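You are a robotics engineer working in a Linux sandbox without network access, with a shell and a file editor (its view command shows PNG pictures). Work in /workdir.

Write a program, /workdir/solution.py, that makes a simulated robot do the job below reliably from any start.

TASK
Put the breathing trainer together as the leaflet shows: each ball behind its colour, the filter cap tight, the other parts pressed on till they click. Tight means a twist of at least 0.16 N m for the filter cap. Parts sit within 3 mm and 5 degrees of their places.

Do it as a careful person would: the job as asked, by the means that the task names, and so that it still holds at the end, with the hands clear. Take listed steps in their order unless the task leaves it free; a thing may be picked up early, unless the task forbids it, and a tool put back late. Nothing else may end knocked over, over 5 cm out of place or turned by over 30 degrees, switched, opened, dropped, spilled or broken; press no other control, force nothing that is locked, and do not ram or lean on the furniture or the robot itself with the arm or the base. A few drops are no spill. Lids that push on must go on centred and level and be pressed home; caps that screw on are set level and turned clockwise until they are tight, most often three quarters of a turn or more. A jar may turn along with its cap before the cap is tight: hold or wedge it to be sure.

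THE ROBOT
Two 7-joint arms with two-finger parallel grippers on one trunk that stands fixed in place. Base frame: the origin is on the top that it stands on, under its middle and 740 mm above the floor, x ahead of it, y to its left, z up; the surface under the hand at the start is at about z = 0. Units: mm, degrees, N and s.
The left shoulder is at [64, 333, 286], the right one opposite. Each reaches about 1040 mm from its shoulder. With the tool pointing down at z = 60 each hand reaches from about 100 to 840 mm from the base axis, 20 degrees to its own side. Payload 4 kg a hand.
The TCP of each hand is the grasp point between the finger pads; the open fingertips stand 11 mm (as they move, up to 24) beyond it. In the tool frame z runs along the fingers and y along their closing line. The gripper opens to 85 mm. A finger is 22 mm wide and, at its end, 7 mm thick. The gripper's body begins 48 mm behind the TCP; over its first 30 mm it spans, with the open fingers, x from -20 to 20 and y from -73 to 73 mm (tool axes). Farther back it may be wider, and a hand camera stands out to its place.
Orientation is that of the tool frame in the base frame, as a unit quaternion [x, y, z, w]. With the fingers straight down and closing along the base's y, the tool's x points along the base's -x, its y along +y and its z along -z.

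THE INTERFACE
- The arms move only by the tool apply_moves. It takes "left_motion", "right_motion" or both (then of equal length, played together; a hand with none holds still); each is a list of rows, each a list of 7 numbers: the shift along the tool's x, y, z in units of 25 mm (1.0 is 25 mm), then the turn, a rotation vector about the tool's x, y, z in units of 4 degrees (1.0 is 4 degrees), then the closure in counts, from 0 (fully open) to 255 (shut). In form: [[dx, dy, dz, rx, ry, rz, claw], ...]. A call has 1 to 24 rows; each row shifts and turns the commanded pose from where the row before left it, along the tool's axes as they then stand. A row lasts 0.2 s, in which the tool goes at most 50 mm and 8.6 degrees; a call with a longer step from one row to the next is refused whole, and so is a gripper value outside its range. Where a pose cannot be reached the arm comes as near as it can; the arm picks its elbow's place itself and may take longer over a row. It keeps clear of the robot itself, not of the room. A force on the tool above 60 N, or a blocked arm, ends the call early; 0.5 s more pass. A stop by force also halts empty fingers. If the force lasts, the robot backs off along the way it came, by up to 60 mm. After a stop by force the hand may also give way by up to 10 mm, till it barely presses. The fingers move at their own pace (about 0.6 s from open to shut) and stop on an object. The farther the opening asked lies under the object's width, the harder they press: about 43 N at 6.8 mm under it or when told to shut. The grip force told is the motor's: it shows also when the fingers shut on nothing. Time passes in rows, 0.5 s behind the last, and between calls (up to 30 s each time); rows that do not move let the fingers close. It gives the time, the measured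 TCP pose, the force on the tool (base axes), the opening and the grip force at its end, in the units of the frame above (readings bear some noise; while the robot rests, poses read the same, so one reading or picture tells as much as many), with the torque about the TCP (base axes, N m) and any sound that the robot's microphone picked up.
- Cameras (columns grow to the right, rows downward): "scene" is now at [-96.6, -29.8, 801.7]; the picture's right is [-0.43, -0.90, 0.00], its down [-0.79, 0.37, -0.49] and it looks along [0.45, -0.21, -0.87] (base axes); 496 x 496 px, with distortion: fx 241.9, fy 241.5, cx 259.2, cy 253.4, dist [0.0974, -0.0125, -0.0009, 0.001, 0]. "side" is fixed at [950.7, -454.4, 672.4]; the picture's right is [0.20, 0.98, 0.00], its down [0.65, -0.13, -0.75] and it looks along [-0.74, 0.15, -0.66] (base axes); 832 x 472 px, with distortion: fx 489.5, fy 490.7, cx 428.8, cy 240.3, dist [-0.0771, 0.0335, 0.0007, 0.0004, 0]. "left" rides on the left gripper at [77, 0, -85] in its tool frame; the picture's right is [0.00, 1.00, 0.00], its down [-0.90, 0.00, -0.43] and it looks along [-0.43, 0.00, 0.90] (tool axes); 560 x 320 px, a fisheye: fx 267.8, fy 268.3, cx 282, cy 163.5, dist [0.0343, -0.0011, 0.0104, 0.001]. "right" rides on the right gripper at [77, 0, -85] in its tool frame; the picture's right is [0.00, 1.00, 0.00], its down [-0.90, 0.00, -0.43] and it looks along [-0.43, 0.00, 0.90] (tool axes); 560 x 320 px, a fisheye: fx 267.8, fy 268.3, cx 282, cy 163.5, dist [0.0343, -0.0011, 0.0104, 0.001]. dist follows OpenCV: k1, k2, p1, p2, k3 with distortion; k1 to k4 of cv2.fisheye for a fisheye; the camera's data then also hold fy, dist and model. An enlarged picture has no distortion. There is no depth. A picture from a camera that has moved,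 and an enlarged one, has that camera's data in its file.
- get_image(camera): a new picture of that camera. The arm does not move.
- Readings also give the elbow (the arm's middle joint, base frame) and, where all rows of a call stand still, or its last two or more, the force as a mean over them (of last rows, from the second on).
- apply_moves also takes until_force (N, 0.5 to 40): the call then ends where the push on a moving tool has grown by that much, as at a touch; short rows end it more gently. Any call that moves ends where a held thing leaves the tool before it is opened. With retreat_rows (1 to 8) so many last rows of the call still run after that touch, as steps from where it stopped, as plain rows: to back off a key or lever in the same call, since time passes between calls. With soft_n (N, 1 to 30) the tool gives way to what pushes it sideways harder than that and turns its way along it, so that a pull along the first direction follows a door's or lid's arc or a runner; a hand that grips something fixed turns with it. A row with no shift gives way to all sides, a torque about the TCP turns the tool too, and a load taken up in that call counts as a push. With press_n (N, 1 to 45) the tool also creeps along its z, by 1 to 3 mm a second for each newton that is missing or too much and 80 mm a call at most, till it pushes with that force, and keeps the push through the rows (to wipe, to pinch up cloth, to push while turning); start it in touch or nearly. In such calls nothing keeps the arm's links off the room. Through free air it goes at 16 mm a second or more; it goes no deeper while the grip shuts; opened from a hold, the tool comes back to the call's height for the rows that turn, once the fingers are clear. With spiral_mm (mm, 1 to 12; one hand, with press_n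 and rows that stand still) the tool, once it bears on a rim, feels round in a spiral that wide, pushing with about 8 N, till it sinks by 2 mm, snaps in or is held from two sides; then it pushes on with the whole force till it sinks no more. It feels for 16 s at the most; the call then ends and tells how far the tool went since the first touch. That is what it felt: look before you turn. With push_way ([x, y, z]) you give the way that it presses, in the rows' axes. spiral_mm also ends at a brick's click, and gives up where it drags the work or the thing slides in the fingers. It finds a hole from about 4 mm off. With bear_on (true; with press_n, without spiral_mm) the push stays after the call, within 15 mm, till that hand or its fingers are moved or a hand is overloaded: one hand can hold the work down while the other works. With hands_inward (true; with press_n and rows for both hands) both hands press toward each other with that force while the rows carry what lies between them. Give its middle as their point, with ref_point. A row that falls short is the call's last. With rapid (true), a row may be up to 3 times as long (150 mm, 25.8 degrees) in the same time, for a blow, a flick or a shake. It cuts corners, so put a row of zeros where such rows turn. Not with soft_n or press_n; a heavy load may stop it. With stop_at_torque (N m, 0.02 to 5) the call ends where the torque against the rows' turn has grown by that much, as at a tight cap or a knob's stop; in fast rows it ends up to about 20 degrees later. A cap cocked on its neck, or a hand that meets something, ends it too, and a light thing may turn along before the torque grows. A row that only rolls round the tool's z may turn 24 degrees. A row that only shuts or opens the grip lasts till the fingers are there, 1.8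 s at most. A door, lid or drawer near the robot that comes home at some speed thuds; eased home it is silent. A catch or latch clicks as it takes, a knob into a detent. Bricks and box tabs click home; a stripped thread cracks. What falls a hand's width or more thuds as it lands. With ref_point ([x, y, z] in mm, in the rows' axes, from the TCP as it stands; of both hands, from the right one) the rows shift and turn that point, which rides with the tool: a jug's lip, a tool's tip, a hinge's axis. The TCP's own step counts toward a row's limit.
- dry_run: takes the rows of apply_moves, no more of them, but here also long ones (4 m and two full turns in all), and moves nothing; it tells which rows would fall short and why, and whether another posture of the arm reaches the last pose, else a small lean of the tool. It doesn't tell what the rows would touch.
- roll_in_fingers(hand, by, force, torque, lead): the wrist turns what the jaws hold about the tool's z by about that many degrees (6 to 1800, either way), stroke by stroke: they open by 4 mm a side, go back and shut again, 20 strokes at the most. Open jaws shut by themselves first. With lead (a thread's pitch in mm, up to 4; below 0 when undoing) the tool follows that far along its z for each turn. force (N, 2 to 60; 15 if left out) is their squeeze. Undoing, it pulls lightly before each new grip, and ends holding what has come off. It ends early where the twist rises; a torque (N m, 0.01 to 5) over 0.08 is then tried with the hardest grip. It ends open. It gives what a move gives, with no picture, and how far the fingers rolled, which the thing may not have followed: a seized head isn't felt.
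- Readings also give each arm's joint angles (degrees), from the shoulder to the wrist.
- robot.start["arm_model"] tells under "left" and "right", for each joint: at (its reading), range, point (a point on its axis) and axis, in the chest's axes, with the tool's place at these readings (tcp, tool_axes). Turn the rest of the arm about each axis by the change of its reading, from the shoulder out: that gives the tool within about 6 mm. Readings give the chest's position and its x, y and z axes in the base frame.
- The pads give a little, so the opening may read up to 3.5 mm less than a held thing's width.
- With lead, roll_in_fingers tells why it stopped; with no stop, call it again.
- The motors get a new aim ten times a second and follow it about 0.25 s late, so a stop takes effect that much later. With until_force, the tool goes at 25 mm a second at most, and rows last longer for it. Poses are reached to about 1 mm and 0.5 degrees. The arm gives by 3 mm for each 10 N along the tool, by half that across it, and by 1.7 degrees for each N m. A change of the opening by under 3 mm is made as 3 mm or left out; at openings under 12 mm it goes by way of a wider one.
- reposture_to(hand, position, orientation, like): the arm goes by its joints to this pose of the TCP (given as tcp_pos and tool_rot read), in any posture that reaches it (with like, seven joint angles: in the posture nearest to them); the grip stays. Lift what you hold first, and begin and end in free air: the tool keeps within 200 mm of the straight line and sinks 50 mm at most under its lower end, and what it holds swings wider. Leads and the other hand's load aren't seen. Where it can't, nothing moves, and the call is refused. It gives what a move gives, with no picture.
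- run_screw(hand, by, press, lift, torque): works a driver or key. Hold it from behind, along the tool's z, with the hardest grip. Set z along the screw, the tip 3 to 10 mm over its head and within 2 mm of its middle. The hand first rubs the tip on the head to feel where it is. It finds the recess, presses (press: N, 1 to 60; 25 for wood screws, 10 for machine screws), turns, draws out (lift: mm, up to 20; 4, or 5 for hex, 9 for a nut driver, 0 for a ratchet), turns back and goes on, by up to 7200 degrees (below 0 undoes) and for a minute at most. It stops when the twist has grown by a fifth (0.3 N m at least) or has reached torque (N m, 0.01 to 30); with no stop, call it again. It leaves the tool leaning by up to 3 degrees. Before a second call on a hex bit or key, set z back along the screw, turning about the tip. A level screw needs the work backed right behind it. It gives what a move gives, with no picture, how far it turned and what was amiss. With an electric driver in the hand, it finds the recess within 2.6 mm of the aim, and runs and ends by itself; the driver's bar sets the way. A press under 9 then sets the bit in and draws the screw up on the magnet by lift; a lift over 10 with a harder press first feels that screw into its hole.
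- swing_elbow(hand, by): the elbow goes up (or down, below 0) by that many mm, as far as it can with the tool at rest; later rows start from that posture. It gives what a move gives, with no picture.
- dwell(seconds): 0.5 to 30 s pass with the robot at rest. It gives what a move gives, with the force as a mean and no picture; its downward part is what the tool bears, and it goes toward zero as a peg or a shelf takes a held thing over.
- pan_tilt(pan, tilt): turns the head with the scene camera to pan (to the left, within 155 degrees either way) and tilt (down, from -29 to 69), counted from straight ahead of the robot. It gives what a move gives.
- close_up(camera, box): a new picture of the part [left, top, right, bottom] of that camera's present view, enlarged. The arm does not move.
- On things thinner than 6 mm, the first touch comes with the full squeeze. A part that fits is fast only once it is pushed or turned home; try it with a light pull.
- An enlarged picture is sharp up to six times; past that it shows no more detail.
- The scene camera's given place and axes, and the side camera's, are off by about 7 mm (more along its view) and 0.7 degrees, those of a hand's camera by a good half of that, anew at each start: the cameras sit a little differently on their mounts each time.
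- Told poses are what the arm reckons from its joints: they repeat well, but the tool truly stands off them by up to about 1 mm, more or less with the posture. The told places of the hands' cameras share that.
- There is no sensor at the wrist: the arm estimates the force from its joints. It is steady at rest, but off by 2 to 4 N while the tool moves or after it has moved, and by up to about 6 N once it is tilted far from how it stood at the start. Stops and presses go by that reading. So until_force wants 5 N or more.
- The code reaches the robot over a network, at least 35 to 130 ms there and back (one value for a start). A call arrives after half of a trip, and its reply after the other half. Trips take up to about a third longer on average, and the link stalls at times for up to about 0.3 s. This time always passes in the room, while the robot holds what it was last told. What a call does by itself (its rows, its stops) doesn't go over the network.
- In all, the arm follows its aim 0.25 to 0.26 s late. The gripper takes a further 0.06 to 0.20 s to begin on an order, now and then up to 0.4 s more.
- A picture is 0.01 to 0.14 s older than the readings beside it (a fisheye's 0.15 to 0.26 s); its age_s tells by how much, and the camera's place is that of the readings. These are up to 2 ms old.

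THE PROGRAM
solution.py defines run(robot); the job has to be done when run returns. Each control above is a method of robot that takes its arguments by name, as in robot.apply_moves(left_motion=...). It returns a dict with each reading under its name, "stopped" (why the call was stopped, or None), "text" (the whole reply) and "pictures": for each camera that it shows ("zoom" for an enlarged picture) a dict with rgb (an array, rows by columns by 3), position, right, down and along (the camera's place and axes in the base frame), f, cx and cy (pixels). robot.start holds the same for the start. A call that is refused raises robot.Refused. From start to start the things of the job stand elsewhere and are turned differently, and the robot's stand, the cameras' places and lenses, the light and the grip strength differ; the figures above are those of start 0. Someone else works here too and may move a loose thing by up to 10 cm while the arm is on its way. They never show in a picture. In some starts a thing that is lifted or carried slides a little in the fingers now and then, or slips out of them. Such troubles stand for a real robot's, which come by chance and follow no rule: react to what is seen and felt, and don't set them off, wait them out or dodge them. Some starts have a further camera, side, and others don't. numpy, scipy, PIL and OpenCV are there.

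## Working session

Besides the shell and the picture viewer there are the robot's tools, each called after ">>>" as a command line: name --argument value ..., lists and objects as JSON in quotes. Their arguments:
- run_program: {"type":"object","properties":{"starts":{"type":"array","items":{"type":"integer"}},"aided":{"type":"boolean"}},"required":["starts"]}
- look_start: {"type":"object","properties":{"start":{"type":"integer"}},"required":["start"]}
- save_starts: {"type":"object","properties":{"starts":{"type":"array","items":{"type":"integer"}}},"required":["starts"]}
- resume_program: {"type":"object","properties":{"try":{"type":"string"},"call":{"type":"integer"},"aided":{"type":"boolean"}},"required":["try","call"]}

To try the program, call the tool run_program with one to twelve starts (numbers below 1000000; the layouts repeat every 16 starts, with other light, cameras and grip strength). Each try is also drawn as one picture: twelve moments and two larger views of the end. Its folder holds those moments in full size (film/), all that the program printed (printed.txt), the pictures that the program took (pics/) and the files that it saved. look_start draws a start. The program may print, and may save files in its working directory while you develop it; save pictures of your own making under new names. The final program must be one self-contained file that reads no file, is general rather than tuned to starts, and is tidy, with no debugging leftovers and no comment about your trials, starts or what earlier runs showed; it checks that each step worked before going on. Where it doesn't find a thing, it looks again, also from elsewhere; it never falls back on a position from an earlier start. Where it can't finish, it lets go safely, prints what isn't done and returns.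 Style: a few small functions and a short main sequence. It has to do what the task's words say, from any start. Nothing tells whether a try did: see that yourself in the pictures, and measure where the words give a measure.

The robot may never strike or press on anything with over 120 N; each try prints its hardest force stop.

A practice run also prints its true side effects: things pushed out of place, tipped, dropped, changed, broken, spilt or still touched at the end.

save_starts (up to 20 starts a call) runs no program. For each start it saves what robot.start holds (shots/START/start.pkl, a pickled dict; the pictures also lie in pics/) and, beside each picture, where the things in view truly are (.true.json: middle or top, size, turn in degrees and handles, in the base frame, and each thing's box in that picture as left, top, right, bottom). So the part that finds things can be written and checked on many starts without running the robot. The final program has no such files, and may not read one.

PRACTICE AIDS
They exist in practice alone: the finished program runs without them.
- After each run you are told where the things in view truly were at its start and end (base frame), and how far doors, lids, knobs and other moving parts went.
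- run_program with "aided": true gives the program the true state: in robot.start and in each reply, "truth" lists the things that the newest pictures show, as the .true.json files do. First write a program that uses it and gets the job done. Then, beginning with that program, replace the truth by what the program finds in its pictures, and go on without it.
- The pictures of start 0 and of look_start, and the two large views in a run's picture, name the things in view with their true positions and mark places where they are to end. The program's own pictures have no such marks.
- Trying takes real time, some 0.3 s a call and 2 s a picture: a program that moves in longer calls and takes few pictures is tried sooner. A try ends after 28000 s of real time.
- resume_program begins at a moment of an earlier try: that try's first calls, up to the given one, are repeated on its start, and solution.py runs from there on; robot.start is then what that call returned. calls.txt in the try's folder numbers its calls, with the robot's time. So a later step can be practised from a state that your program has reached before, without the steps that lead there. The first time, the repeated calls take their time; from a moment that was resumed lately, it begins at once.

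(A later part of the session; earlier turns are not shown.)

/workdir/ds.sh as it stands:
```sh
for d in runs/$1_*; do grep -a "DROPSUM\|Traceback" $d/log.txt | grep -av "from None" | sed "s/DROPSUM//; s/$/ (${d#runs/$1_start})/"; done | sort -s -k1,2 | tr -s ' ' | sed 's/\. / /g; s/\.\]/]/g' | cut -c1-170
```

>>> run_program --starts '[148,149,150,151,152,153]' --aided true

```text
start 148: the program ran to its end; ended at 1380 s after 758 calls; force stops 0; side effects: none; picture: runs/046_start148/film.png
truly, at the start (base frame, mm): trainer base middle [230.0, 303.0, 17.0], turned -158.0 degrees; red ball middle [349.0, 496.0, 22.0], turned -65.0 degrees; yellow ball middle [439.0, 538.0, 22.0], turned -65.0 degrees; green ball middle [394.0, 517.0, 22.0], turned -65.0 degrees; air filter middle [125.0, 165.0, 12.0], turned -52.0 degrees; clear tube middle [362.0, 372.0, 53.0], turned -139.0 degrees; clear tube middle [312.0, 428.0, 53.0], turned -125.0 degrees; clear tube middle [550.0, 545.0, 53.0], turned -131.0 degrees; air pipe middle [169.0, 118.0, 53.0], turned -149.0 degrees; top bridge middle [234.0, 81.0, 11.0], turned -125.0 degrees; filter cap middle [46.0, 178.0, 22.0], turned -59.0 degrees; ribbed connector middle [95.0, 128.0, 25.0], turned -105.0 degrees; mouthpiece middle [92.0, 245.0, 17.0], turned -108.0 degrees; dust cap middle [-41.0, 221.0, 8.0], turned -171.0 degrees; leaflet middle [472.0, 63.0, 133.0], turned -128.0 degrees; ball rest middle [394.0, 517.0, 6.0], turned -155.0 degrees
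truly, at the end (base frame, mm): trainer base middle [231.0, 317.0, 17.0], turned -149.0 degrees; red ball middle [295.0, 326.0, 43.0], turned -147.0 degrees; yellow ball middle [258.0, 303.0, 43.0], turned 17.0 degrees; green ball middle [223.0, 282.0, 43.0], turned -121.0 degrees; air filter middle [167.0, 310.0, 35.0], turned 170.0 degrees; clear tube middle [258.0, 303.0, 73.0], turned -117.0 degrees; clear tube middle [294.0, 325.0, 73.0], turned -111.0 degrees; clear tube middle [222.0, 281.0, 73.0], turned 151.0 degrees; air pipe middle [191.0, 262.0, 73.0], turned -88.0 degrees; top bridge middle [492.0, 465.0, 11.0], turned -94.0 degrees; filter cap middle [167.0, 310.0, 42.0], turned 103.0 degrees; ribbed connector middle [167.0, 310.0, 77.0], turned -72.0 degrees; mouthpiece middle [167.0, 310.0, 109.0], turned -56.0 degrees; dust cap middle [454.0, -208.0, 9.0], turned -44.0 degrees; ball rest middle [394.0, 516.0, 6.0], turned -155.0 degrees; leaflet middle [472.0, 63.0, 133.0], turned -128.0 degrees
solution.py:415: RuntimeWarning: invalid value encountered in sqrt
  return np.sqrt(57.15 ** 2 - (width / 2 - 4.9) ** 2) - 32.8
tilts [('air filter', 180), ('top bridge', 180), ('dust cap', 90)]
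clicks 6

start 149: the program ran to its end; ended at 1212 s after 601 calls; force stops 0; side effects: trainer yellow ball on the floor; trainer filter on the floor; picture: runs/046_start149/film.png
truly, at the start (base frame, mm): trainer base middle [268.0, -362.0, 17.0], turned -36.0 degrees; red ball middle [178.0, -211.0, 22.0], turned 51.0 degrees; yellow ball middle [100.0, -148.0, 22.0], turned 51.0 degrees; green ball middle [139.0, -179.0, 22.0], turned 51.0 degrees; air filter middle [362.0, -462.0, 12.0], turned 63.0 degrees; clear tube middle [275.0, -181.0, 53.0], turned -65.0 degrees; clear tube middle [215.0, -83.0, 53.0], turned -56.0 degrees; clear tube middle [62.0, -77.0, 53.0], turned -16.0 degrees; air pipe middle [462.0, -459.0, 53.0], turned -68.0 degrees; top bridge middle [617.0, -426.0, 11.0], turned -32.0 degrees; filter cap middle [449.0, -530.0, 22.0], turned 32.0 degrees; ribbed connector middle [307.0, -584.0, 25.0], turned -23.0 degrees; mouthpiece middle [342.0, -534.0, 17.0], turned -45.0 degrees; dust cap middle [393.0, -638.0, 8.0], turned -70.0 degrees; leaflet middle [441.0, -68.0, 133.0], turned -35.0 degrees
truly, at the end (base frame, mm): trainer base middle [264.0, -369.0, 17.0], turned -32.0 degrees; red ball middle [228.0, -318.0, 43.0], turned -65.0 degrees; yellow ball middle [-679.0, -434.0, -727.0], turned 177.0 degrees; green ball middle [299.0, -360.0, 43.0], turned 14.0 degrees; air filter middle [1022.0, -972.0, -729.0], turned 84.0 degrees; clear tube middle [228.0, -317.0, 73.0], turned -91.0 degrees; clear tube middle [300.0, -361.0, 73.0], turned -44.0 degrees; clear tube middle [264.0, -339.0, 73.0], turned 13.0 degrees; air pipe middle [331.0, -380.0, 73.0], turned -42.0 degrees; top bridge middle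 [278.0, -347.0, 128.0], turned -31.0 degrees; filter cap middle [299.0, -423.0, 42.0], turned 76.0 degrees; ribbed connector middle [299.0, -423.0, 77.0], turned 165.0 degrees; mouthpiece middle [300.0, -423.0, 110.0], turned 113.0 degrees; dust cap middle [304.0, -636.0, 8.0], turned -72.0 degrees; ball rest middle [140.0, -180.0, 6.0], turned -39.0 degrees; leaflet middle [442.0, -64.0, 133.0], turned -34.0 degrees
tilts [('air filter', 90), ('mouthpiece', 2)]
clicks 7

start 150: the program ran to its end; ended at 1354 s after 737 calls; force stops 0; side effects: trainer green ball on the floor; picture: runs/046_start150/film.png
truly, at the start (base frame, mm): trainer base middle [260.0, -265.0, 17.0], turned -84.0 degrees; red ball middle [2.0, -225.0, 22.0], turned 8.0 degrees; yellow ball middle [-12.0, -126.0, 22.0], turned 8.0 degrees; green ball middle [-5.0, -175.0, 22.0], turned 8.0 degrees; air filter middle [412.0, -352.0, 12.0], turned 49.0 degrees; clear tube middle [156.0, -175.0, 53.0], turned -30.0 degrees; clear tube middle [87.0, -119.0, 53.0], turned -22.0 degrees; clear tube middle [228.0, -49.0, 53.0], turned -52.0 degrees; air pipe middle [431.0, -415.0, 53.0], turned -31.0 degrees; top bridge middle [567.0, -427.0, 11.0], turned -49.0 degrees; filter cap middle [380.0, -510.0, 22.0], turned 71.0 degrees; ribbed connector middle [543.0, -496.0, 25.0], turned -80.0 degrees; mouthpiece middle [285.0, -468.0, 17.0], turned -17.0 degrees; dust cap middle [437.0, -600.0, 8.0], turned -73.0 degrees; leaflet middle [505.0, -148.0, 133.0], turned -48.0 degrees
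truly, at the end (base frame, mm): trainer base middle [248.0, -265.0, 17.0], turned -77.0 degrees; red ball middle [262.0, -202.0, 43.0], turned -45.0 degrees; yellow ball middle [270.0, -242.0, 43.0], turned 114.0 degrees; green ball middle [-1028.0, -854.0, -727.0], turned 172.0 degrees; air filter middle [235.0, -327.0, 36.0], turned 25.0 degrees; clear tube middle [261.0, -202.0, 73.0], turned -65.0 degrees; clear tube middle [280.0, -284.0, 73.0], turned -159.0 degrees; clear tube middle [270.0, -243.0, 73.0], turned -18.0 degrees; air pipe middle [288.0, -319.0, 73.0], turned -28.0 degrees; top bridge middle [365.0, -317.0, 11.0], turned -60.0 degrees; filter cap middle [235.0, -327.0, 42.0], turned 134.0 degrees; ribbed connector middle [235.0, -327.0, 77.0], turned 13.0 degrees; mouthpiece middle [235.0, -327.0, 109.0], turned 109.0 degrees; dust cap middle [304.0, -492.0, 8.0], turned -131.0 degrees; leaflet middle [505.0, -148.0, 133.0], turned -48.0 degrees; ball rest middle [-5.0, -176.0, 6.0], turned -81.0 degrees
tilts [('top bridge', 180)]
clicks 6

start 151: the program ran to its end; ended at 754 s after 423 calls; force stops 0; side effects: none; picture: runs/046_start151/film.png
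truly, at the start (base frame, mm): trainer base middle [252.0, -298.0, 17.0], turned -23.0 degrees; red ball middle [120.0, -209.0, 22.0], turned 41.0 degrees; yellow ball middle [54.0, -133.0, 22.0], turned 41.0 degrees; green ball middle [87.0, -171.0, 22.0], turned 41.0 degrees; air filter middle [273.0, -469.0, 12.0], turned 61.0 degrees; clear tube middle [228.0, -110.0, 53.0], turned -54.0 degrees; clear tube middle [140.0, -114.0, 53.0], turned -15.0 degrees; clear tube middle [144.0, 20.0, 53.0], turned -8.0 degrees; air pipe middle [449.0, -387.0, 53.0], turned -45.0 degrees; top bridge middle [543.0, -495.0, 11.0], turned -27.0 degrees; filter cap middle [379.0, -383.0, 22.0], turned 35.0 degrees; ribbed connector middle [417.0, -440.0, 25.0], turned -68.0 degrees; mouthpiece middle [304.0, -554.0, 17.0], turned -20.0 degrees; dust cap middle [234.0, -545.0, 8.0], turned -41.0 degrees; leaflet middle [432.0, -123.0, 133.0], turned -45.0 degrees
truly, at the end (base frame, mm): trainer base middle [247.0, -307.0, 17.0], turned -20.0 degrees; red ball middle [203.0, -262.0, 43.0], turned 98.0 degrees; yellow ball middle [240.0, -277.0, 43.0], turned 6.0 degrees; green ball middle [281.0, -292.0, 43.0], turned 38.0 degrees; air filter middle [292.0, -352.0, 35.0], turned 59.0 degrees; clear tube middle [202.0, -263.0, 73.0], turned -119.0 degrees; clear tube middle [241.0, -277.0, 73.0], turned -106.0 degrees; clear tube middle [280.0, -291.0, 73.0], turned -58.0 degrees; air pipe middle [314.0, -304.0, 73.0], turned -125.0 degrees; top bridge middle [543.0, -495.0, 11.0], turned -27.0 degrees; filter cap middle [292.0, -352.0, 42.0], turned 79.0 degrees; ribbed connector middle [292.0, -352.0, 77.0], turned -118.0 degrees; mouthpiece middle [292.0, -352.0,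 109.0], turned 10.0 degrees; dust cap middle [292.0, -352.0, 123.0], turned 102.0 degrees; leaflet middle [432.0, -123.0, 133.0], turned -45.0 degrees; ball rest middle [87.0, -171.0, 6.0], turned -49.0 degrees
solution.py:415: RuntimeWarning: invalid value encountered in sqrt
  return np.sqrt(57.15 ** 2 - (width / 2 - 4.9) ** 2) - 32.8
tilts [('air filter', 180)]
clicks 7

start 152: the program ran to its end; ended at 1056 s after 587 calls; force stops 0; side effects: none; picture: runs/046_start152/film.png
truly, at the start (base frame, mm): trainer base middle [287.0, -320.0, 17.0], turned -10.0 degrees; red ball middle [40.0, -212.0, 22.0], turned 36.0 degrees; yellow ball middle [-19.0, -131.0, 22.0], turned 36.0 degrees; green ball middle [10.0, -172.0, 22.0], turned 36.0 degrees; air filter middle [377.0, -416.0, 12.0], turned 70.0 degrees; clear tube middle [111.0, -158.0, 53.0], turned -70.0 degrees; clear tube middle [229.0, -135.0, 53.0], turned -70.0 degrees; clear tube middle [71.0, -52.0, 53.0], turned -57.0 degrees; air pipe middle [385.0, -233.0, 53.0], turned -62.0 degrees; top bridge middle [527.0, -458.0, 11.0], turned -71.0 degrees; filter cap middle [400.0, -490.0, 22.0], turned 60.0 degrees; ribbed connector middle [434.0, -571.0, 25.0], turned -26.0 degrees; mouthpiece middle [239.0, -498.0, 17.0], turned -33.0 degrees; dust cap middle [357.0, -567.0, 8.0], turned -61.0 degrees; leaflet middle [539.0, -158.0, 133.0], turned -54.0 degrees
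truly, at the end (base frame, mm): 
solution.py:415: RuntimeWarning: invalid value encountered in sqrt
  return np.sqrt(57.15 ** 2 - (width / 2 - 4.9) ** 2) - 32.8
tilts []
clicks 6

start 153: the program ran to its end; ended at 813 s after 463 calls; force stops 0; side effects: none; picture: runs/046_start153/film.png
truly, at the start (base frame, mm): trainer base middle [286.0, -295.0, 17.0], turned -18.0 degrees; red ball middle [144.0, -186.0, 22.0], turned 38.0 degrees; yellow ball middle [82.0, -108.0, 22.0], turned 38.0 degrees; green ball middle [113.0, -147.0, 22.0], turned 38.0 degrees; air filter middle [320.0, -446.0, 12.0], turned 39.0 degrees; clear tube middle [223.0, -158.0, 53.0], turned -47.0 degrees; clear tube middle [166.0, -99.0, 53.0], turned -21.0 degrees; clear tube middle [15.0, -88.0, 53.0], turned -37.0 degrees; air pipe middle [412.0, -373.0, 53.0], turned -77.0 degrees; top bridge middle [561.0, -431.0, 11.0], turned -18.0 degrees; filter cap middle [261.0, -485.0, 22.0], turned 14.0 degrees; ribbed connector middle [457.0, -580.0, 25.0], turned -61.0 degrees; mouthpiece middle [409.0, -459.0, 17.0], turned -60.0 degrees; dust cap middle [341.0, -547.0, 8.0], turned -75.0 degrees; leaflet middle [369.0, -46.0, 133.0], turned -37.0 degrees
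truly, at the end (base frame, mm): trainer base middle [289.0, -293.0, 17.0], turned -21.0 degrees; red ball middle [243.0, -248.0, 43.0], turned -111.0 degrees; yellow ball middle [282.0, -263.0, 43.0], turned 81.0 degrees; green ball middle [321.0, -278.0, 43.0], turned -27.0 degrees; air filter middle [333.0, -340.0, 35.0], turned 167.0 degrees; clear tube middle [244.0, -248.0, 73.0], turned -36.0 degrees; clear tube middle [283.0, -263.0, 73.0], turned -131.0 degrees; clear tube middle [323.0, -279.0, 73.0], turned 63.0 degrees; air pipe middle [356.0, -292.0, 73.0], turned -77.0 degrees; top bridge middle [561.0, -431.0, 11.0], turned -18.0 degrees; filter cap middle [333.0, -340.0, 42.0], turned 55.0 degrees; ribbed connector middle [333.0, -340.0, 77.0], turned 58.0 degrees; mouthpiece middle [334.0, -340.0, 110.0], turned -38.0 degrees; dust cap middle [341.0, -547.0, 8.0], turned -75.0 degrees; leaflet middle [369.0, -46.0, 133.0], turned -37.0 degrees; ball rest middle [113.0, -148.0, 6.0], turned -51.0 degrees
solution.py:415: RuntimeWarning: invalid value encountered in sqrt
  return np.sqrt(57.15 ** 2 - (width / 2 - 4.9) ** 2) - 32.8
tilts [('mouthpiece', 2)]
clicks 6
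```

```bash
cd /workdir && sh ds.sh 046
```

```text
 bridge #336-338 from flip rests None -> the bridge lies where I cannot take it (151)
 bridge #412-539 from flip rests None -> I cannot find the bridge (152)
 bridge #415-417 from flip rests None -> the bridge lies where I cannot take it (153)
 bridge #486-607 from flip rests [-299 10 11] tilt 180 -> I cannot find the bridge (148)
 bridge #495-542 from [ 0 27 188] rests [ -5 122 11] tilt 0 -> ok (149)
 bridge #539-660 from [ 47 122 196] rests [ 78 102 10] tilt 180 -> I cannot find the bridge (150)
 dust cap #649-752 from flip rests [ 86 562 9] tilt 90 -> I cannot find the dust cap (148)
 dust cap #584-595 from flip rests None -> the dust cap lies where I cannot take it (149)
 dust cap #708-732 from flip rests [234 3 8] tilt 0 -> the dust cap lies where I cannot take it (150)
 dust cap #375-417 from [ 75 -57 194] rests [ 47 -75 8] tilt 0 -> ok (151)
 dust cap #579-581 from flip rests None -> the dust cap lies where I cannot take it (152)
 dust cap #455-457 from flip rests None -> the dust cap lies where I cannot take it (153)
 filter #49-119 from [ 62 -27 103] rests [259 12 11] tilt 90 -> ok (152)
 filter #49-151 from [ 72 -26 204] rests [ 820 -121 -652] tilt 92 -> I cannot find the filter (149)
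 filter #50-125 from [ 80 -115 204] rests [-24 -70 11] tilt 90 -> ok (153)
 filter #50-172 from [ 74 112 205] rests [195 82 11] tilt 90 -> ok (148)
 filter #55-92 from [ 89 -147 204] rests [ 172 -157 12] tilt 180 -> ok (151)
 filter #56-121 from [ 59 -23 206] rests [137 37 11] tilt 90 -> ok (150)
 green ball #449-468 from [ 25 28 182] rests [26 24 43] tilt 88 -> ok (148)
 green ball #436-455 from [ 30 31 184] rests [26 28 43] tilt 9 -> ok (149)
 green ball #399-501 from [-27 17 294] rests [ -288 -1034 -729] tilt 64 -> I cannot find the green ball (150)
 green ball #276-317 from [-150 92 195] rests [-71 190 13] tilt 114 -> ok (151)
 green ball #369-390 from [ 30 22 183] rests [26 27 43] tilt 37 -> ok (152)
 green ball #353-392 from [-103 95 195] rests [-118 94 13] tilt 28 -> ok (153)
 red ball #392-410 from [-62 29 195] rests [-59 25 43] tilt 23 -> ok (148)
 red ball #326-345 from [-52 31 184] rests [-58 26 43] tilt 24 -> ok (149)
 red ball #317-357 from [-138 -120 248] rests [-131 -110 13] tilt 9 -> ok (150)
 red ball #218-237 from [-52 31 184] rests [-57 26 43] tilt 43 -> ok (151)
 red ball #258-328 from [-244 97 197] rests [164 72 13] tilt 87 -> ok (152)
 red ball #268-308 from [-108 54 197] rests [-122 51 13] tilt 23 -> ok (153)
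 yellow ball #410-449 from [-207 -7 193] rests [-197 -1 13] tilt 132 -> ok (148)
 yellow ball #345-436 from [-226 117 196] rests [-682 -429 -727] tilt 142 -> I cannot find the yellow ball (149)
 yellow ball #357-399 from [-200 -180 345] rests [-200 -180 12] tilt 40 -> ok (150)
 yellow ball #237-276 from [-76 83 197] rests [-84 88 13] tilt 41 -> ok (151)
 yellow ball #328-369 from [-80 132 345] rests [-74 134 13] tilt 24 -> ok (152)
 yellow ball #308-353 from [-223 111 197] rests [159 96 13] tilt 96 -> ok (153)
```

```bash
cd /workdir && ls && cat geom.py && cat build.sh && cat ed.py
```

```text
arm.py
bak17
bak20
bak29
bak31
bak35
bak44
build.sh
core.py
core_old.py
cs.py
data.py
dev.py
ds.sh
ed.py
exp1.py
exp2.py
exp3.py
exp4.py
final032.py
final043.py
geom.py
job.py
kin.py
lg.sh
lib0.py
mg.py
mont.py
motion.py
mz.py
ov.py
pics
pk.py
replay.py
runs
see.py
shots
sm.sh
solution.py
st.py
start0
t62.py
tc.py
tf.py
"""Puts the breathing trainer together with one hand, guided by that hand's camera and by the clicks it hears."""
from collections import namedtuple
from contextlib import suppress
from copy import copy
from itertools import islice, product

import numpy as np
import cv2
from scipy.ndimage import gaussian_filter1d
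from scipy.spatial.transform import Rotation as Rot

# ---------------------------------------------------------------- the parts' shapes

UP = np.array([0., 0., 1.])


def flat(deg):
    a = np.radians(deg)
    return np.stack([np.cos(a), np.sin(a), 0 * a], -1)


def bearing(v):
    return np.degrees(np.arctan2(v[..., 1], v[..., 0]))


def wrap(deg):
    return (deg + 180) % 360 - 180


def norm(v):
    return np.linalg.norm(v, axis=-1)


def unit(v):
    return v / (norm(v)[..., None] + 1e-12)


def dot(a, b):
    return (a * b).sum(-1)


def turn(vector):
    return Rot.from_rotvec(vector, degrees=True).as_matrix()


def solid(z0, z1, r, x=0, y=0, hx=0, hy=0, soft=0):
    """An upright cylinder at (x, y), stretched to a box by hx and hy, its rims rounded by soft."""
    return x, y, z0, z1, r, hx, hy, soft


TUBE_X = {'red ball': -58, 'yellow ball': -16, 'green ball': 26}
SHAPES = {
    'base': [solid(0, 20, 6, hx=76.7, hy=46.7, soft=6), solid(20, 28.6, 6.5, 62, 26), solid(20, 34, 14.8, 58, -28), solid(34, 34, 11.7, 58, -28)]
    + [s for x in TUBE_X.values() for s in (solid(20, 28, 13.6, x, 26), solid(30.2, 30.2, 4.8, x, 26), solid(20.3, 20.3, 7.5, x, -1))],
    'bridge': [solid(0, 22, 4, hx=74, hy=15, soft=3.5), solid(22.3, 22.3, 7.2, 62, 0)],
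    'filter': [solid(1, 23.8, 11)],
    'filter cap': [solid(0, 26, 19.4), solid(26, 32, 16.1), solid(32, 43, 8), solid(44, 44, 5)],
    'tube': [solid(0, 105, 16), solid(104.9, 105, 14.3)],
    'pipe': [solid(0, 105, 9.5), solid(105, 105, 7)],
    'connector': [solid(0, 40, 11.5), solid(40, 49, 8), solid(50, 50, 5)],
    'mouthpiece': [solid(0, 21, 11.5), solid(21, 22, 14.1), solid(22, 34.5, 8.9), solid(34.5, 34.5, 6.4)],
    'dust cap': [solid(0, 15, 12), solid(0, 0, 9.2)],
    'rest': [solid(0, 11, 4, hx=71, hy=18)],
    'idle hand': [solid(-20, 400, 100)],
    'leaflet': [solid(-1, 0, 2, 0, 148.5, hx=208, hy=146.5)],
    **{ball: [solid(.15, 24.85, 12.35, soft=12.35)] for ball in TUBE_X}}


TINTS = {  # brightness, blueness and greenness against the table; the least mistakable parts first
    'base': (0, 1, .06), 'leaflet': (.2, .25, 0), 'bridge': (0, 1.1, .07), 'filter cap': (-.14, .68, .22), 'dust cap': (-.05, -.8, .04),
    'red ball': (-.28, -.72, -.33), 'yellow ball': (-.1, -.92, .41), 'green ball': (-.24, .26, .46), 'connector': (0, .55, 0),
    'pipe': (.14, .22, -.03), 'filter': (.25, .33, -.04), 'mouthpiece': (.12, .25, -.03), 'tube': (0, .13, 0)}
WOOD = np.array([0, -.5, .07])
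VIVID = ('filter cap', 'dust cap', *TUBE_X)
REST_Z, PLATE_Z = 9.4, 20
SLANTS = {'filter': [45], 'tube': [75, 35], 'pipe': [75, 35], **{name: [125, 50] for name in ('filter cap', 'connector', 'mouthpiece')}}


def gap(P, shape):
    """Signed distance of points from a solid."""
    x, y, z0, z1, r, hx, hy, soft = shape
    side = np.hypot((np.abs(P[..., 0] - x) - hx).clip(0), (np.abs(P[..., 1] - y) - hy).clip(0)) - r + soft
    end = np.abs(P[..., 2] - (z0 + z1) / 2) - (z1 - z0) / 2 + soft
    return np.hypot(side.clip(0), end.clip(0)) + np.maximum(side, end).clip(None, 0) - soft


def outline(shape, eye, step):
    """Points on the edges that a solid shows to the eye, and the outward normals across the line of sight."""
    x, y, z0, z1, r, hx, hy, soft = shape
    out = flat(np.linspace(0, 360, int(6.3 * r / step) + 6, endpoint=False))
    rim = out * (r - soft)
    if hx:
        sides = [(h, h * [hx, hy, 0] + h * (r - soft) + np.abs(np.cross(UP, h)) * t)
                 for h, half in zip(flat(np.arange(0, 360, 90)), (hy, hx, hy, hx)) for t in np.arange(-half, half, step * 1.5)]
        out, rim = np.array(sides).transpose(1, 0, 2)
    edges = []
    for z, sign in ((z1 - soft, 1), (z0 + soft, -1))[:1 + (z1 > z0)]:
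        P = rim + [x, y, z]
        N = unit(np.cross(eye - P, np.cross(out, UP))) * np.sign(eye[2] - z)
        shown = (N[:, 2] * sign >= 0) | ((eye[2] - z) * sign > 0 and not soft)
        P, N = (P + soft * N)[shown], N[shown]
        edges.append((P, unit(N - unit(eye - P) * dot(N, unit(eye - P))[:, None])))
    away = eye - [x, y, eye[2]]
    if not hx and not soft and norm(away) > r:
        z = np.arange(z0 + step / 2, z1, step)[:, None] * UP
        for h in flat(bearing(away) + np.degrees(np.arccos(r / norm(away))) * np.array([-1, 1])):
            edges.append((z + h * r + [x, y, 0], h + 0 * z))
    return [np.concatenate(e) for e in zip(*edges)]


class Thing:
    """A part that rests on a spot, upright or tilted toward yaw; kept as the place of its foot and its axes."""

    def __init__(self, name, spot, yaw=0., tilt=0):
        self.name, self.shapes, self.lying = name, SHAPES[name], tilt > 0
        self.height, self.radius, hx, hy = np.max(self.shapes, 0)[3:7]
        self.half, self.held_at = np.array([self.radius + hx, self.radius + hy, self.height / 2]), self.height / 2
        self.R = turn(UP * yaw) @ turn([63 * (name == 'leaflet'), tilt, 0])
        self.p = spot + self.lying * (UP * self.span(UP) - self.R[:, 2] * self.height) / 2

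    def yaw(self):
        return wrap(bearing(self.R[:, 1]) - 90)

    def tilt(self):
        return np.degrees(np.arccos(self.R[2, 2].clip(-1, 1)))

    def span(self, way):
        return 2 * np.abs(way @ self.R) @ self.half

    def middle(self):
        return self.at(UP * self.height / 2)

    def local(self, P):
        return (P - self.p) @ self.R

    def at(self, P):
        return self.p + P @ self.R.T

    def gap(self, P):
        P = self.local(P)
        return np.min([gap(P, s) for s in self.shapes if s[3] > s[2]], 0)

    def hides(self, P, eye):
        P, eye, hidden = self.local(P), self.local(eye), np.zeros(len(P), bool)
        for s in [s for s in self.shapes if s[3] > s[2]]:
            x, y, z0, z1, r, hx, hy, _ = s
            box = np.array([[[x - hx - r, y - hy - r, z0]], [[x + hx + r, y + hy + r, z1]]])
            ends = np.sort((box - P) / (eye - P + 1e-9), 0)
            t = np.linspace(ends[0].max(1), ends[1].min(1), 12).clip(0, 1)
            hidden |= (gap(P + t[..., None] * (eye - P), s) < -.2).any(0)
        return hidden

    def edges(self, eye, step=1.5):
        """The edge points that the eye sees, their normals, and which of them are rims of holes and dots."""
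        lines = [outline(s, self.local(eye), step) for s in self.shapes]
        P, N = (np.concatenate(e) for e in zip(*lines))
        marks = np.repeat([s[2] == s[3] for s in self.shapes], [len(line[0]) for line in lines])
        shown = ~self.hides(self.at(P), eye)
        return self.at(P[shown]), N[shown] @ self.R.T, marks[shown]
(cat geom.py; sed 1d see.py; cat arm.py job.py) > core.py
if [ "$1" = final ]; then cp core.py solution.py; else cat core.py dev.py > solution.py; fi
python -c "import solution" && wc -l core.py
def sub(f,*pairs):
    s=open(f).read()
    for a,b in pairs:
        assert s.count(a)==1,(f,a,s.count(a))
        s=s.replace(a,b)
    open(f,'w').write(s)
def between(f,a,b,new):
    s=open(f).read(); i=s.index(a); j=s.index(b,i)
    open(f,'w').write(s[:i]+new+s[j:])
```

```bash
cd /workdir && cat see.py
```

```text
from geom import *


# ---------------------------------------------------------------- seeing

class View:
    """A picture as log brightness, and as blueness and greenness against the table's wood, with its camera."""

    def __init__(self, picture, tool=np.eye(3), mount=np.zeros(6), wood=WOOD):
        self.tool, self.f, self.centre = tool, picture['f'], np.array([picture['cx'], picture['cy']])
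        self.eye, self.axes = np.array(picture['position']), np.array([picture[k] for k in ('right', 'down', 'along')])
        self.remount(mount)
        log = np.log(np.asarray(picture['rgb'], np.float32) + 10)
        self.colours = cv2.GaussianBlur(log @ np.float32([[.17, -1, -.5], [.17, 0, 1], [.17, 1, -.5]]) - np.float32(wood), (0, 0), .8)

    def remount(self, by):
        self.eye = self.eye + self.tool @ by[:3]
        self.axes = self.axes @ turn(self.tool @ by[3:]).T

    def project(self, P):
        q = (P - self.eye) @ self.axes.T
        return q[..., :2] / q[..., 2:].clip(1) * self.f + self.centre

    def on_table(self, uv):
        ray = np.r_[(uv - self.centre) / self.f, 1] @ self.axes
        return self.eye - ray * self.eye[2] / ray[2]

    def shows(self, P, margin=3):
        uv = self.project(P)
        return ((uv > margin) & (uv < np.array(self.colours.shape[1::-1]) - margin)).all(-1)

    def sample(self, P):
        uv = np.resize(self.project(P).astype(np.float32), (P.size // 900 + 1, 300, 2))
        return cv2.remap(self.colours, uv, None, cv2.INTER_LINEAR, borderMode=cv2.BORDER_REPLICATE).ravel()[:P.size].reshape(P.shape)

    def edges(self, things, others=(), step=1.5):
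        P, N = (np.concatenate(e) for e in zip(*(thing.edges(self.eye, step)[:2] for thing in things)))
        shown = self.shows(P) & ~self.blocked(P, [*things, *others])
        return P[shown], N[shown]

    def blocked(self, P, things):
        return np.any([P[:, 2] > self.eye[2]] + [thing.hides(P, self.eye) for thing in things if thing.name != 'tube'], 0)

    def across(self, P, N, reach):
        """Offsets in mm across the edges, and how strongly the picture changes at each."""
        pixel = norm(P.mean(0) - self.eye) / self.f
        offsets = np.arange(-reach, reach, pixel / 2)
        change = gaussian_filter1d(self.sample(P[:, None] + N[:, None] * offsets[:, None]), max(2, .3 / pixel), 1, 1)
        strength = norm(gaussian_filter1d(change, .8, 0)) * 10
        return offsets, (strength - .7 * gaussian_filter1d(strength, 8, 1)).clip(0)


def lever(P, N, centre):
    """How far edges move across themselves for a shift (mm) and a turn (degrees) about the centre."""
    return np.hstack([N, np.radians(np.cross(P - centre, N))])


def peaks(offsets, strength, near, width):
    """The offset of the edge that lies nearest to the expected one, and its weight."""
    i = (strength * np.exp(-((offsets - near[:, None]) / width) ** 2 / 2)).argmax(1)[:, None]
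    i = (i + np.arange(-3, 4)).clip(0, len(offsets) - 1)
    w = np.take_along_axis(strength, i, 1) ** 4 + 1e-12
    found = dot(w, offsets[i]) / w.sum(1)
    return found, np.tanh(w.max(1) ** .25 / .06) / (1 + ((found - near) / width * 2) ** 2)


def solve(J, found, weight, spread):
    return np.linalg.solve(J.T @ (J * weight[:, None]) + np.diag(1 / spread ** 2), J.T @ (found * weight))


def align(view, things, others, free, reach, riders=()):
    """Moves things as one onto their edges, by the motions in the rows of free; the first three are searched widely.
    Returns the share of edges found."""
    centre, total = things[0].p, np.zeros(len(free))
    for wide in (True, False):
        P, N = view.edges(things, others)
        if len(P) < 20:
            return 0
        offsets, strength = view.across(P, N, 1.5 * reach * wide + 3)
        J, amount = lever(P, N, centre) @ free.T, np.zeros(len(free))
        if wide:
            size = np.abs(J[:, :3]).max(0)
            steps = (np.minimum(reach, 3 * size) / .8).astype(int)
            tries = np.stack(np.meshgrid(*[np.arange(-n, n + 1) * .8 / s for n, s in zip(steps, size)]), -1).reshape(-1, len(size))
            hits = np.tanh(gaussian_filter1d(strength, .4 / np.ptp(offsets[:2]), 1) / .06)[::2]
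            at = ((tries @ J[::2, :3].T - offsets[0]) / np.ptp(offsets[:2])).round().astype(int).clip(0, len(offsets) - 1)
            amount[:3] = tries[(hits[np.arange(len(hits)), at].mean(1) - .005 * norm(tries * size)).argmax()]
        for width in (1.6, 1.3, 1, 1, 1):
            found, weight = peaks(offsets, strength, J @ amount, width * max(.6, 3 * np.ptp(offsets[:2])))
            amount = solve(J, found + J @ total, weight, np.ones(len(free))) - total
        total += amount
        centre = displace([*things, *riders], amount @ free, centre)
    return weight.mean()


def displace(things, by, centre):
    for thing in things:
        thing.p, thing.R = centre + by[:3] + turn(by[3:]) @ (thing.p - centre), turn(by[3:]) @ thing.R
    return centre + by[:3]


ON_TABLE = np.eye(6)[[0, 1, 5]]
MOUNT_SPREAD = np.array([2, 2, 2, .05, .05, .01, 9, 9, 9])


def calibrate(views, base, mount):
    """Improves on how the hand's camera sits off its told place. Takes views from several sides, each with the base's pixel."""
    for reach in (8, 4, 3, 2):
        rows, misfit = [], 0
        for view, pixel in views.items():
            seen = Thing('base', view.on_table(pixel), base.yaw())
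            align(view, [seen], [], np.eye(6)[[0, 1, 5, 2]] * 5, reach)
            views[view], misfit = view.project(seen.p), max(misfit, norm(seen.p - base.p))
            P, N = view.edges([seen])
            found, weight = peaks(*view.across(P, N, 3), np.zeros(len(P)), .6)
            J = -lever(P, N, view.eye) @ np.kron(np.eye(2), view.tool)
            rows.append((np.hstack([J, lever(P, N, base.p) @ ON_TABLE.T]), found + dot(P - base.at(seen.local(P)), N), weight))
        J, found, weight = map(np.concatenate, zip(*rows))
        by = solve(J, found + J[:, :6] @ mount, weight, MOUNT_SPREAD) - np.r_[mount, 0, 0, 0]
        mount = mount + by[:6]
        displace([base], by[6:] @ ON_TABLE, base.p)
        for view in views:
            view.remount(by[:6])
    return mount, misfit


def off_colour(colours, name):
    """How far colours are from a part's; 1 is the limit."""
    tint = np.array(TINTS[name][1:])
    error = colours[..., 1:] - tint
    return np.hypot(error @ unit(tint) / (.3 + .3 * norm(tint)), error @ unit(tint)[::-1].dot([[1, 0], [0, -1]]) / .2)


def contrasts(view, thing, shifts, step):
    """The outline and marks of a part, and for each of its shifts how well the picture changes across them, and the colours inside."""
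    step, cover = (max(step, 3.3), .3) if thing.name == 'tube' else (step, 1)  # clear plastic shows its tint only some way in
    P, N, marks = thing.edges(view.eye, step * 1.5)
    use = marks | ~thing.hides(2 * (P + N * step * .6) - view.eye, view.eye)
    P, N, marks = P[use], N[use], marks[use]
    inside, outside = (view.sample(shifts[:, None] + P + side * step * N) for side in (-.6, .6))
    backdrop = (outside[..., 1:2] > .65) * np.float32(TINTS['base']) * (thing.name not in ('base', 'bridge', 'leaflet'))
    tint = np.float32(TINTS[thing.name]) - cover * backdrop
    hits = np.tanh(np.where(marks, norm(inside - outside) / .3, dot(inside - outside, tint) / dot(tint, tint) * 2))
    return P, N, marks, hits, inside - (1 - cover) * backdrop


def likeness(view, thing, shifts, step):
    """How well the picture suits a part on every side and at its holes and dots, for each shift of the part."""
    P, N, marks, hits, inside = contrasts(view, thing, shifts, step)
    hits = np.where(view.shows(shifts[:, None] + P), hits, .2)
    ahead = thing.yaw() if thing.shapes[0][5] or thing.lying else bearing(view.eye - thing.p)
    group = np.where(marks, 4, (bearing(N) - ahead + 45) % 360 // 90)
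    sides = [hits[:, group == g].mean(1).clip(.03) for g in np.unique(group)]
    return np.exp(np.log(sides).mean(0) - off_colour(np.median(inside[:, ~marks], 1), thing.name) ** 4)


def showing(view, thing, others):
    """How well a part shows where it is thought to be, as far as the others leave it in sight."""
    P, N, _, hits, _ = contrasts(view, thing, np.zeros((1, 3)), 2)
    shown = view.shows(P) & ~view.blocked(P + 2 * N, others) & ~view.blocked(P - 2 * N, others)
    return hits[0, shown].sum() / max(shown.sum(), 8)


def open_spots(view, thing, near, radius, step, others):
    """The spots round near and level with it where the picture has the part's colour and no other thing accounts for it."""
    ticks = np.arange(-radius, radius + 1, step)
    grid = np.stack(np.meshgrid(near[0] + ticks, near[1] + ticks, near[2]), -1).reshape(-1, 3)
    grid = grid[view.shows(grid)]
    if thing.name == 'leaflet':
        return grid
    above, raised = UP * (thing.span(UP) / 2 if thing.lying else thing.shapes[0][3] * .7), near[2] == PLATE_Z
    if raised:
        grid = grid[np.any([other.gap(grid) < 4 for other in others if other.name in ('base', 'bridge')], 0)]
    if not raised or thing.name != 'tube':
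        grid = grid[off_colour(view.sample(grid + above), thing.name) < 1.3]
    for other in others:
        grid = grid[other.gap(grid + (above if thing.lying else UP * 10)) > 5]
        if thing.lying or other.name != 'tube':
            grid = grid[~other.hides(grid + above, view.eye)]
    return grid


def candidates(view, name, near, radius, others, tilt):
    """The three likeliest places of a part with that tilt within radius of near, each with its score."""
    model = Thing(name, near, 0, tilt)
    length = model.shapes[0][5] or model.height / 2 * (0 < tilt < 180)
    step, swing = np.clip(length / 11, 3, 12), 60 if name == 'leaflet' else 180
    grid = open_spots(view, model, near, radius, step, others)
    tiles, best = np.unique(grid // (view.eye[2] / 4), axis=0, return_inverse=True)[1].ravel(), np.zeros((len(grid), 2))
    for tile in np.unique(tiles):
        here = np.flatnonzero(tiles == tile)
        middle = grid[here].mean(0)
        for yaw in np.arange(-swing, swing, np.degrees(step * 1.5 / length)) + bearing(middle - near) - 90 if length else [0]:
            thing = Thing(name, middle, yaw, tilt)
            if name == 'leaflet' and thing.local(view.eye)[2] < 100:
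                continue
            score = likeness(view, thing, grid[here] - middle, step)
            better = score > best[here, 0]
            best[here[better]] = np.c_[score, yaw + 0 * score][better]
    found = []
    while len(found) < 3 and len(grid) and best[:, 0].max() > .2:
        i = best[:, 0].argmax()
        thing = Thing(name, grid[i], best[i, 1], tilt)
        align(view, [thing], others, freedom(thing), step + 1)
        found.append((best[i, 0] if name == 'leaflet' else likeness(view, thing, np.zeros((1, 3)), step * .7)[0], thing))
        best[norm(grid - grid[i]) < 5 * step] = 0
    return found


def freedom(thing):
    """The motions by which a resting thing may be off."""
    if thing.lying and thing.tilt() < 170:
        return np.vstack([ON_TABLE * 5, np.r_[UP * .5, 0, 0, 0], np.r_[0, 0, 0, thing.R[:, 1] * 2]])
    return ON_TABLE[:2 + (thing.shapes[0][5] > 0)] * 5


def spot(view, name, near, radius, others=(), least=None):
    """The upright part of that name in the view, or None. Pale parts and the bridge are easily mistaken, so they need a higher score."""
    least = least or (.45 if name in ('base', 'leaflet', *VIVID) else .66)
    found = candidates(view, name, np.r_[near[:2], REST_Z * (name in TUBE_X)], radius, others, 0)
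    return max([(least, None)] + found, key=lambda f: f[0])[1]


def fallen(view, name, near, radius, others):
    """The likely places of a part that may have come to rest in any way, the commonest ways first."""
    tilts = (0,) if name in TUBE_X else {'bridge': (0, 180), 'dust cap': (0, 90, 180)}.get(name, (0, 90))
    poses = [*product((0, PLATE_Z), tilts), *product([0], SLANTS.get(name, ()))] + [(REST_Z, 0)] * (name in TUBE_X)
    for level, tilt in poses:
        for score, thing in candidates(view, name, np.r_[near[:2], level], radius, others, tilt):
            if score > (.4 if name in VIVID else .58):
                yield thing


def agreement(views, thing):
    """How well a part suits all the views. Its holes and dots count extra, as they tell which way up it is."""
    shifts = np.array(list(product((-1.5, 0, 1.5), repeat=3)))
    return np.mean([likeness(view, thing, shifts, 2.5).max() + .05 * thing.edges(view.eye)[2].any() for view in views])
```

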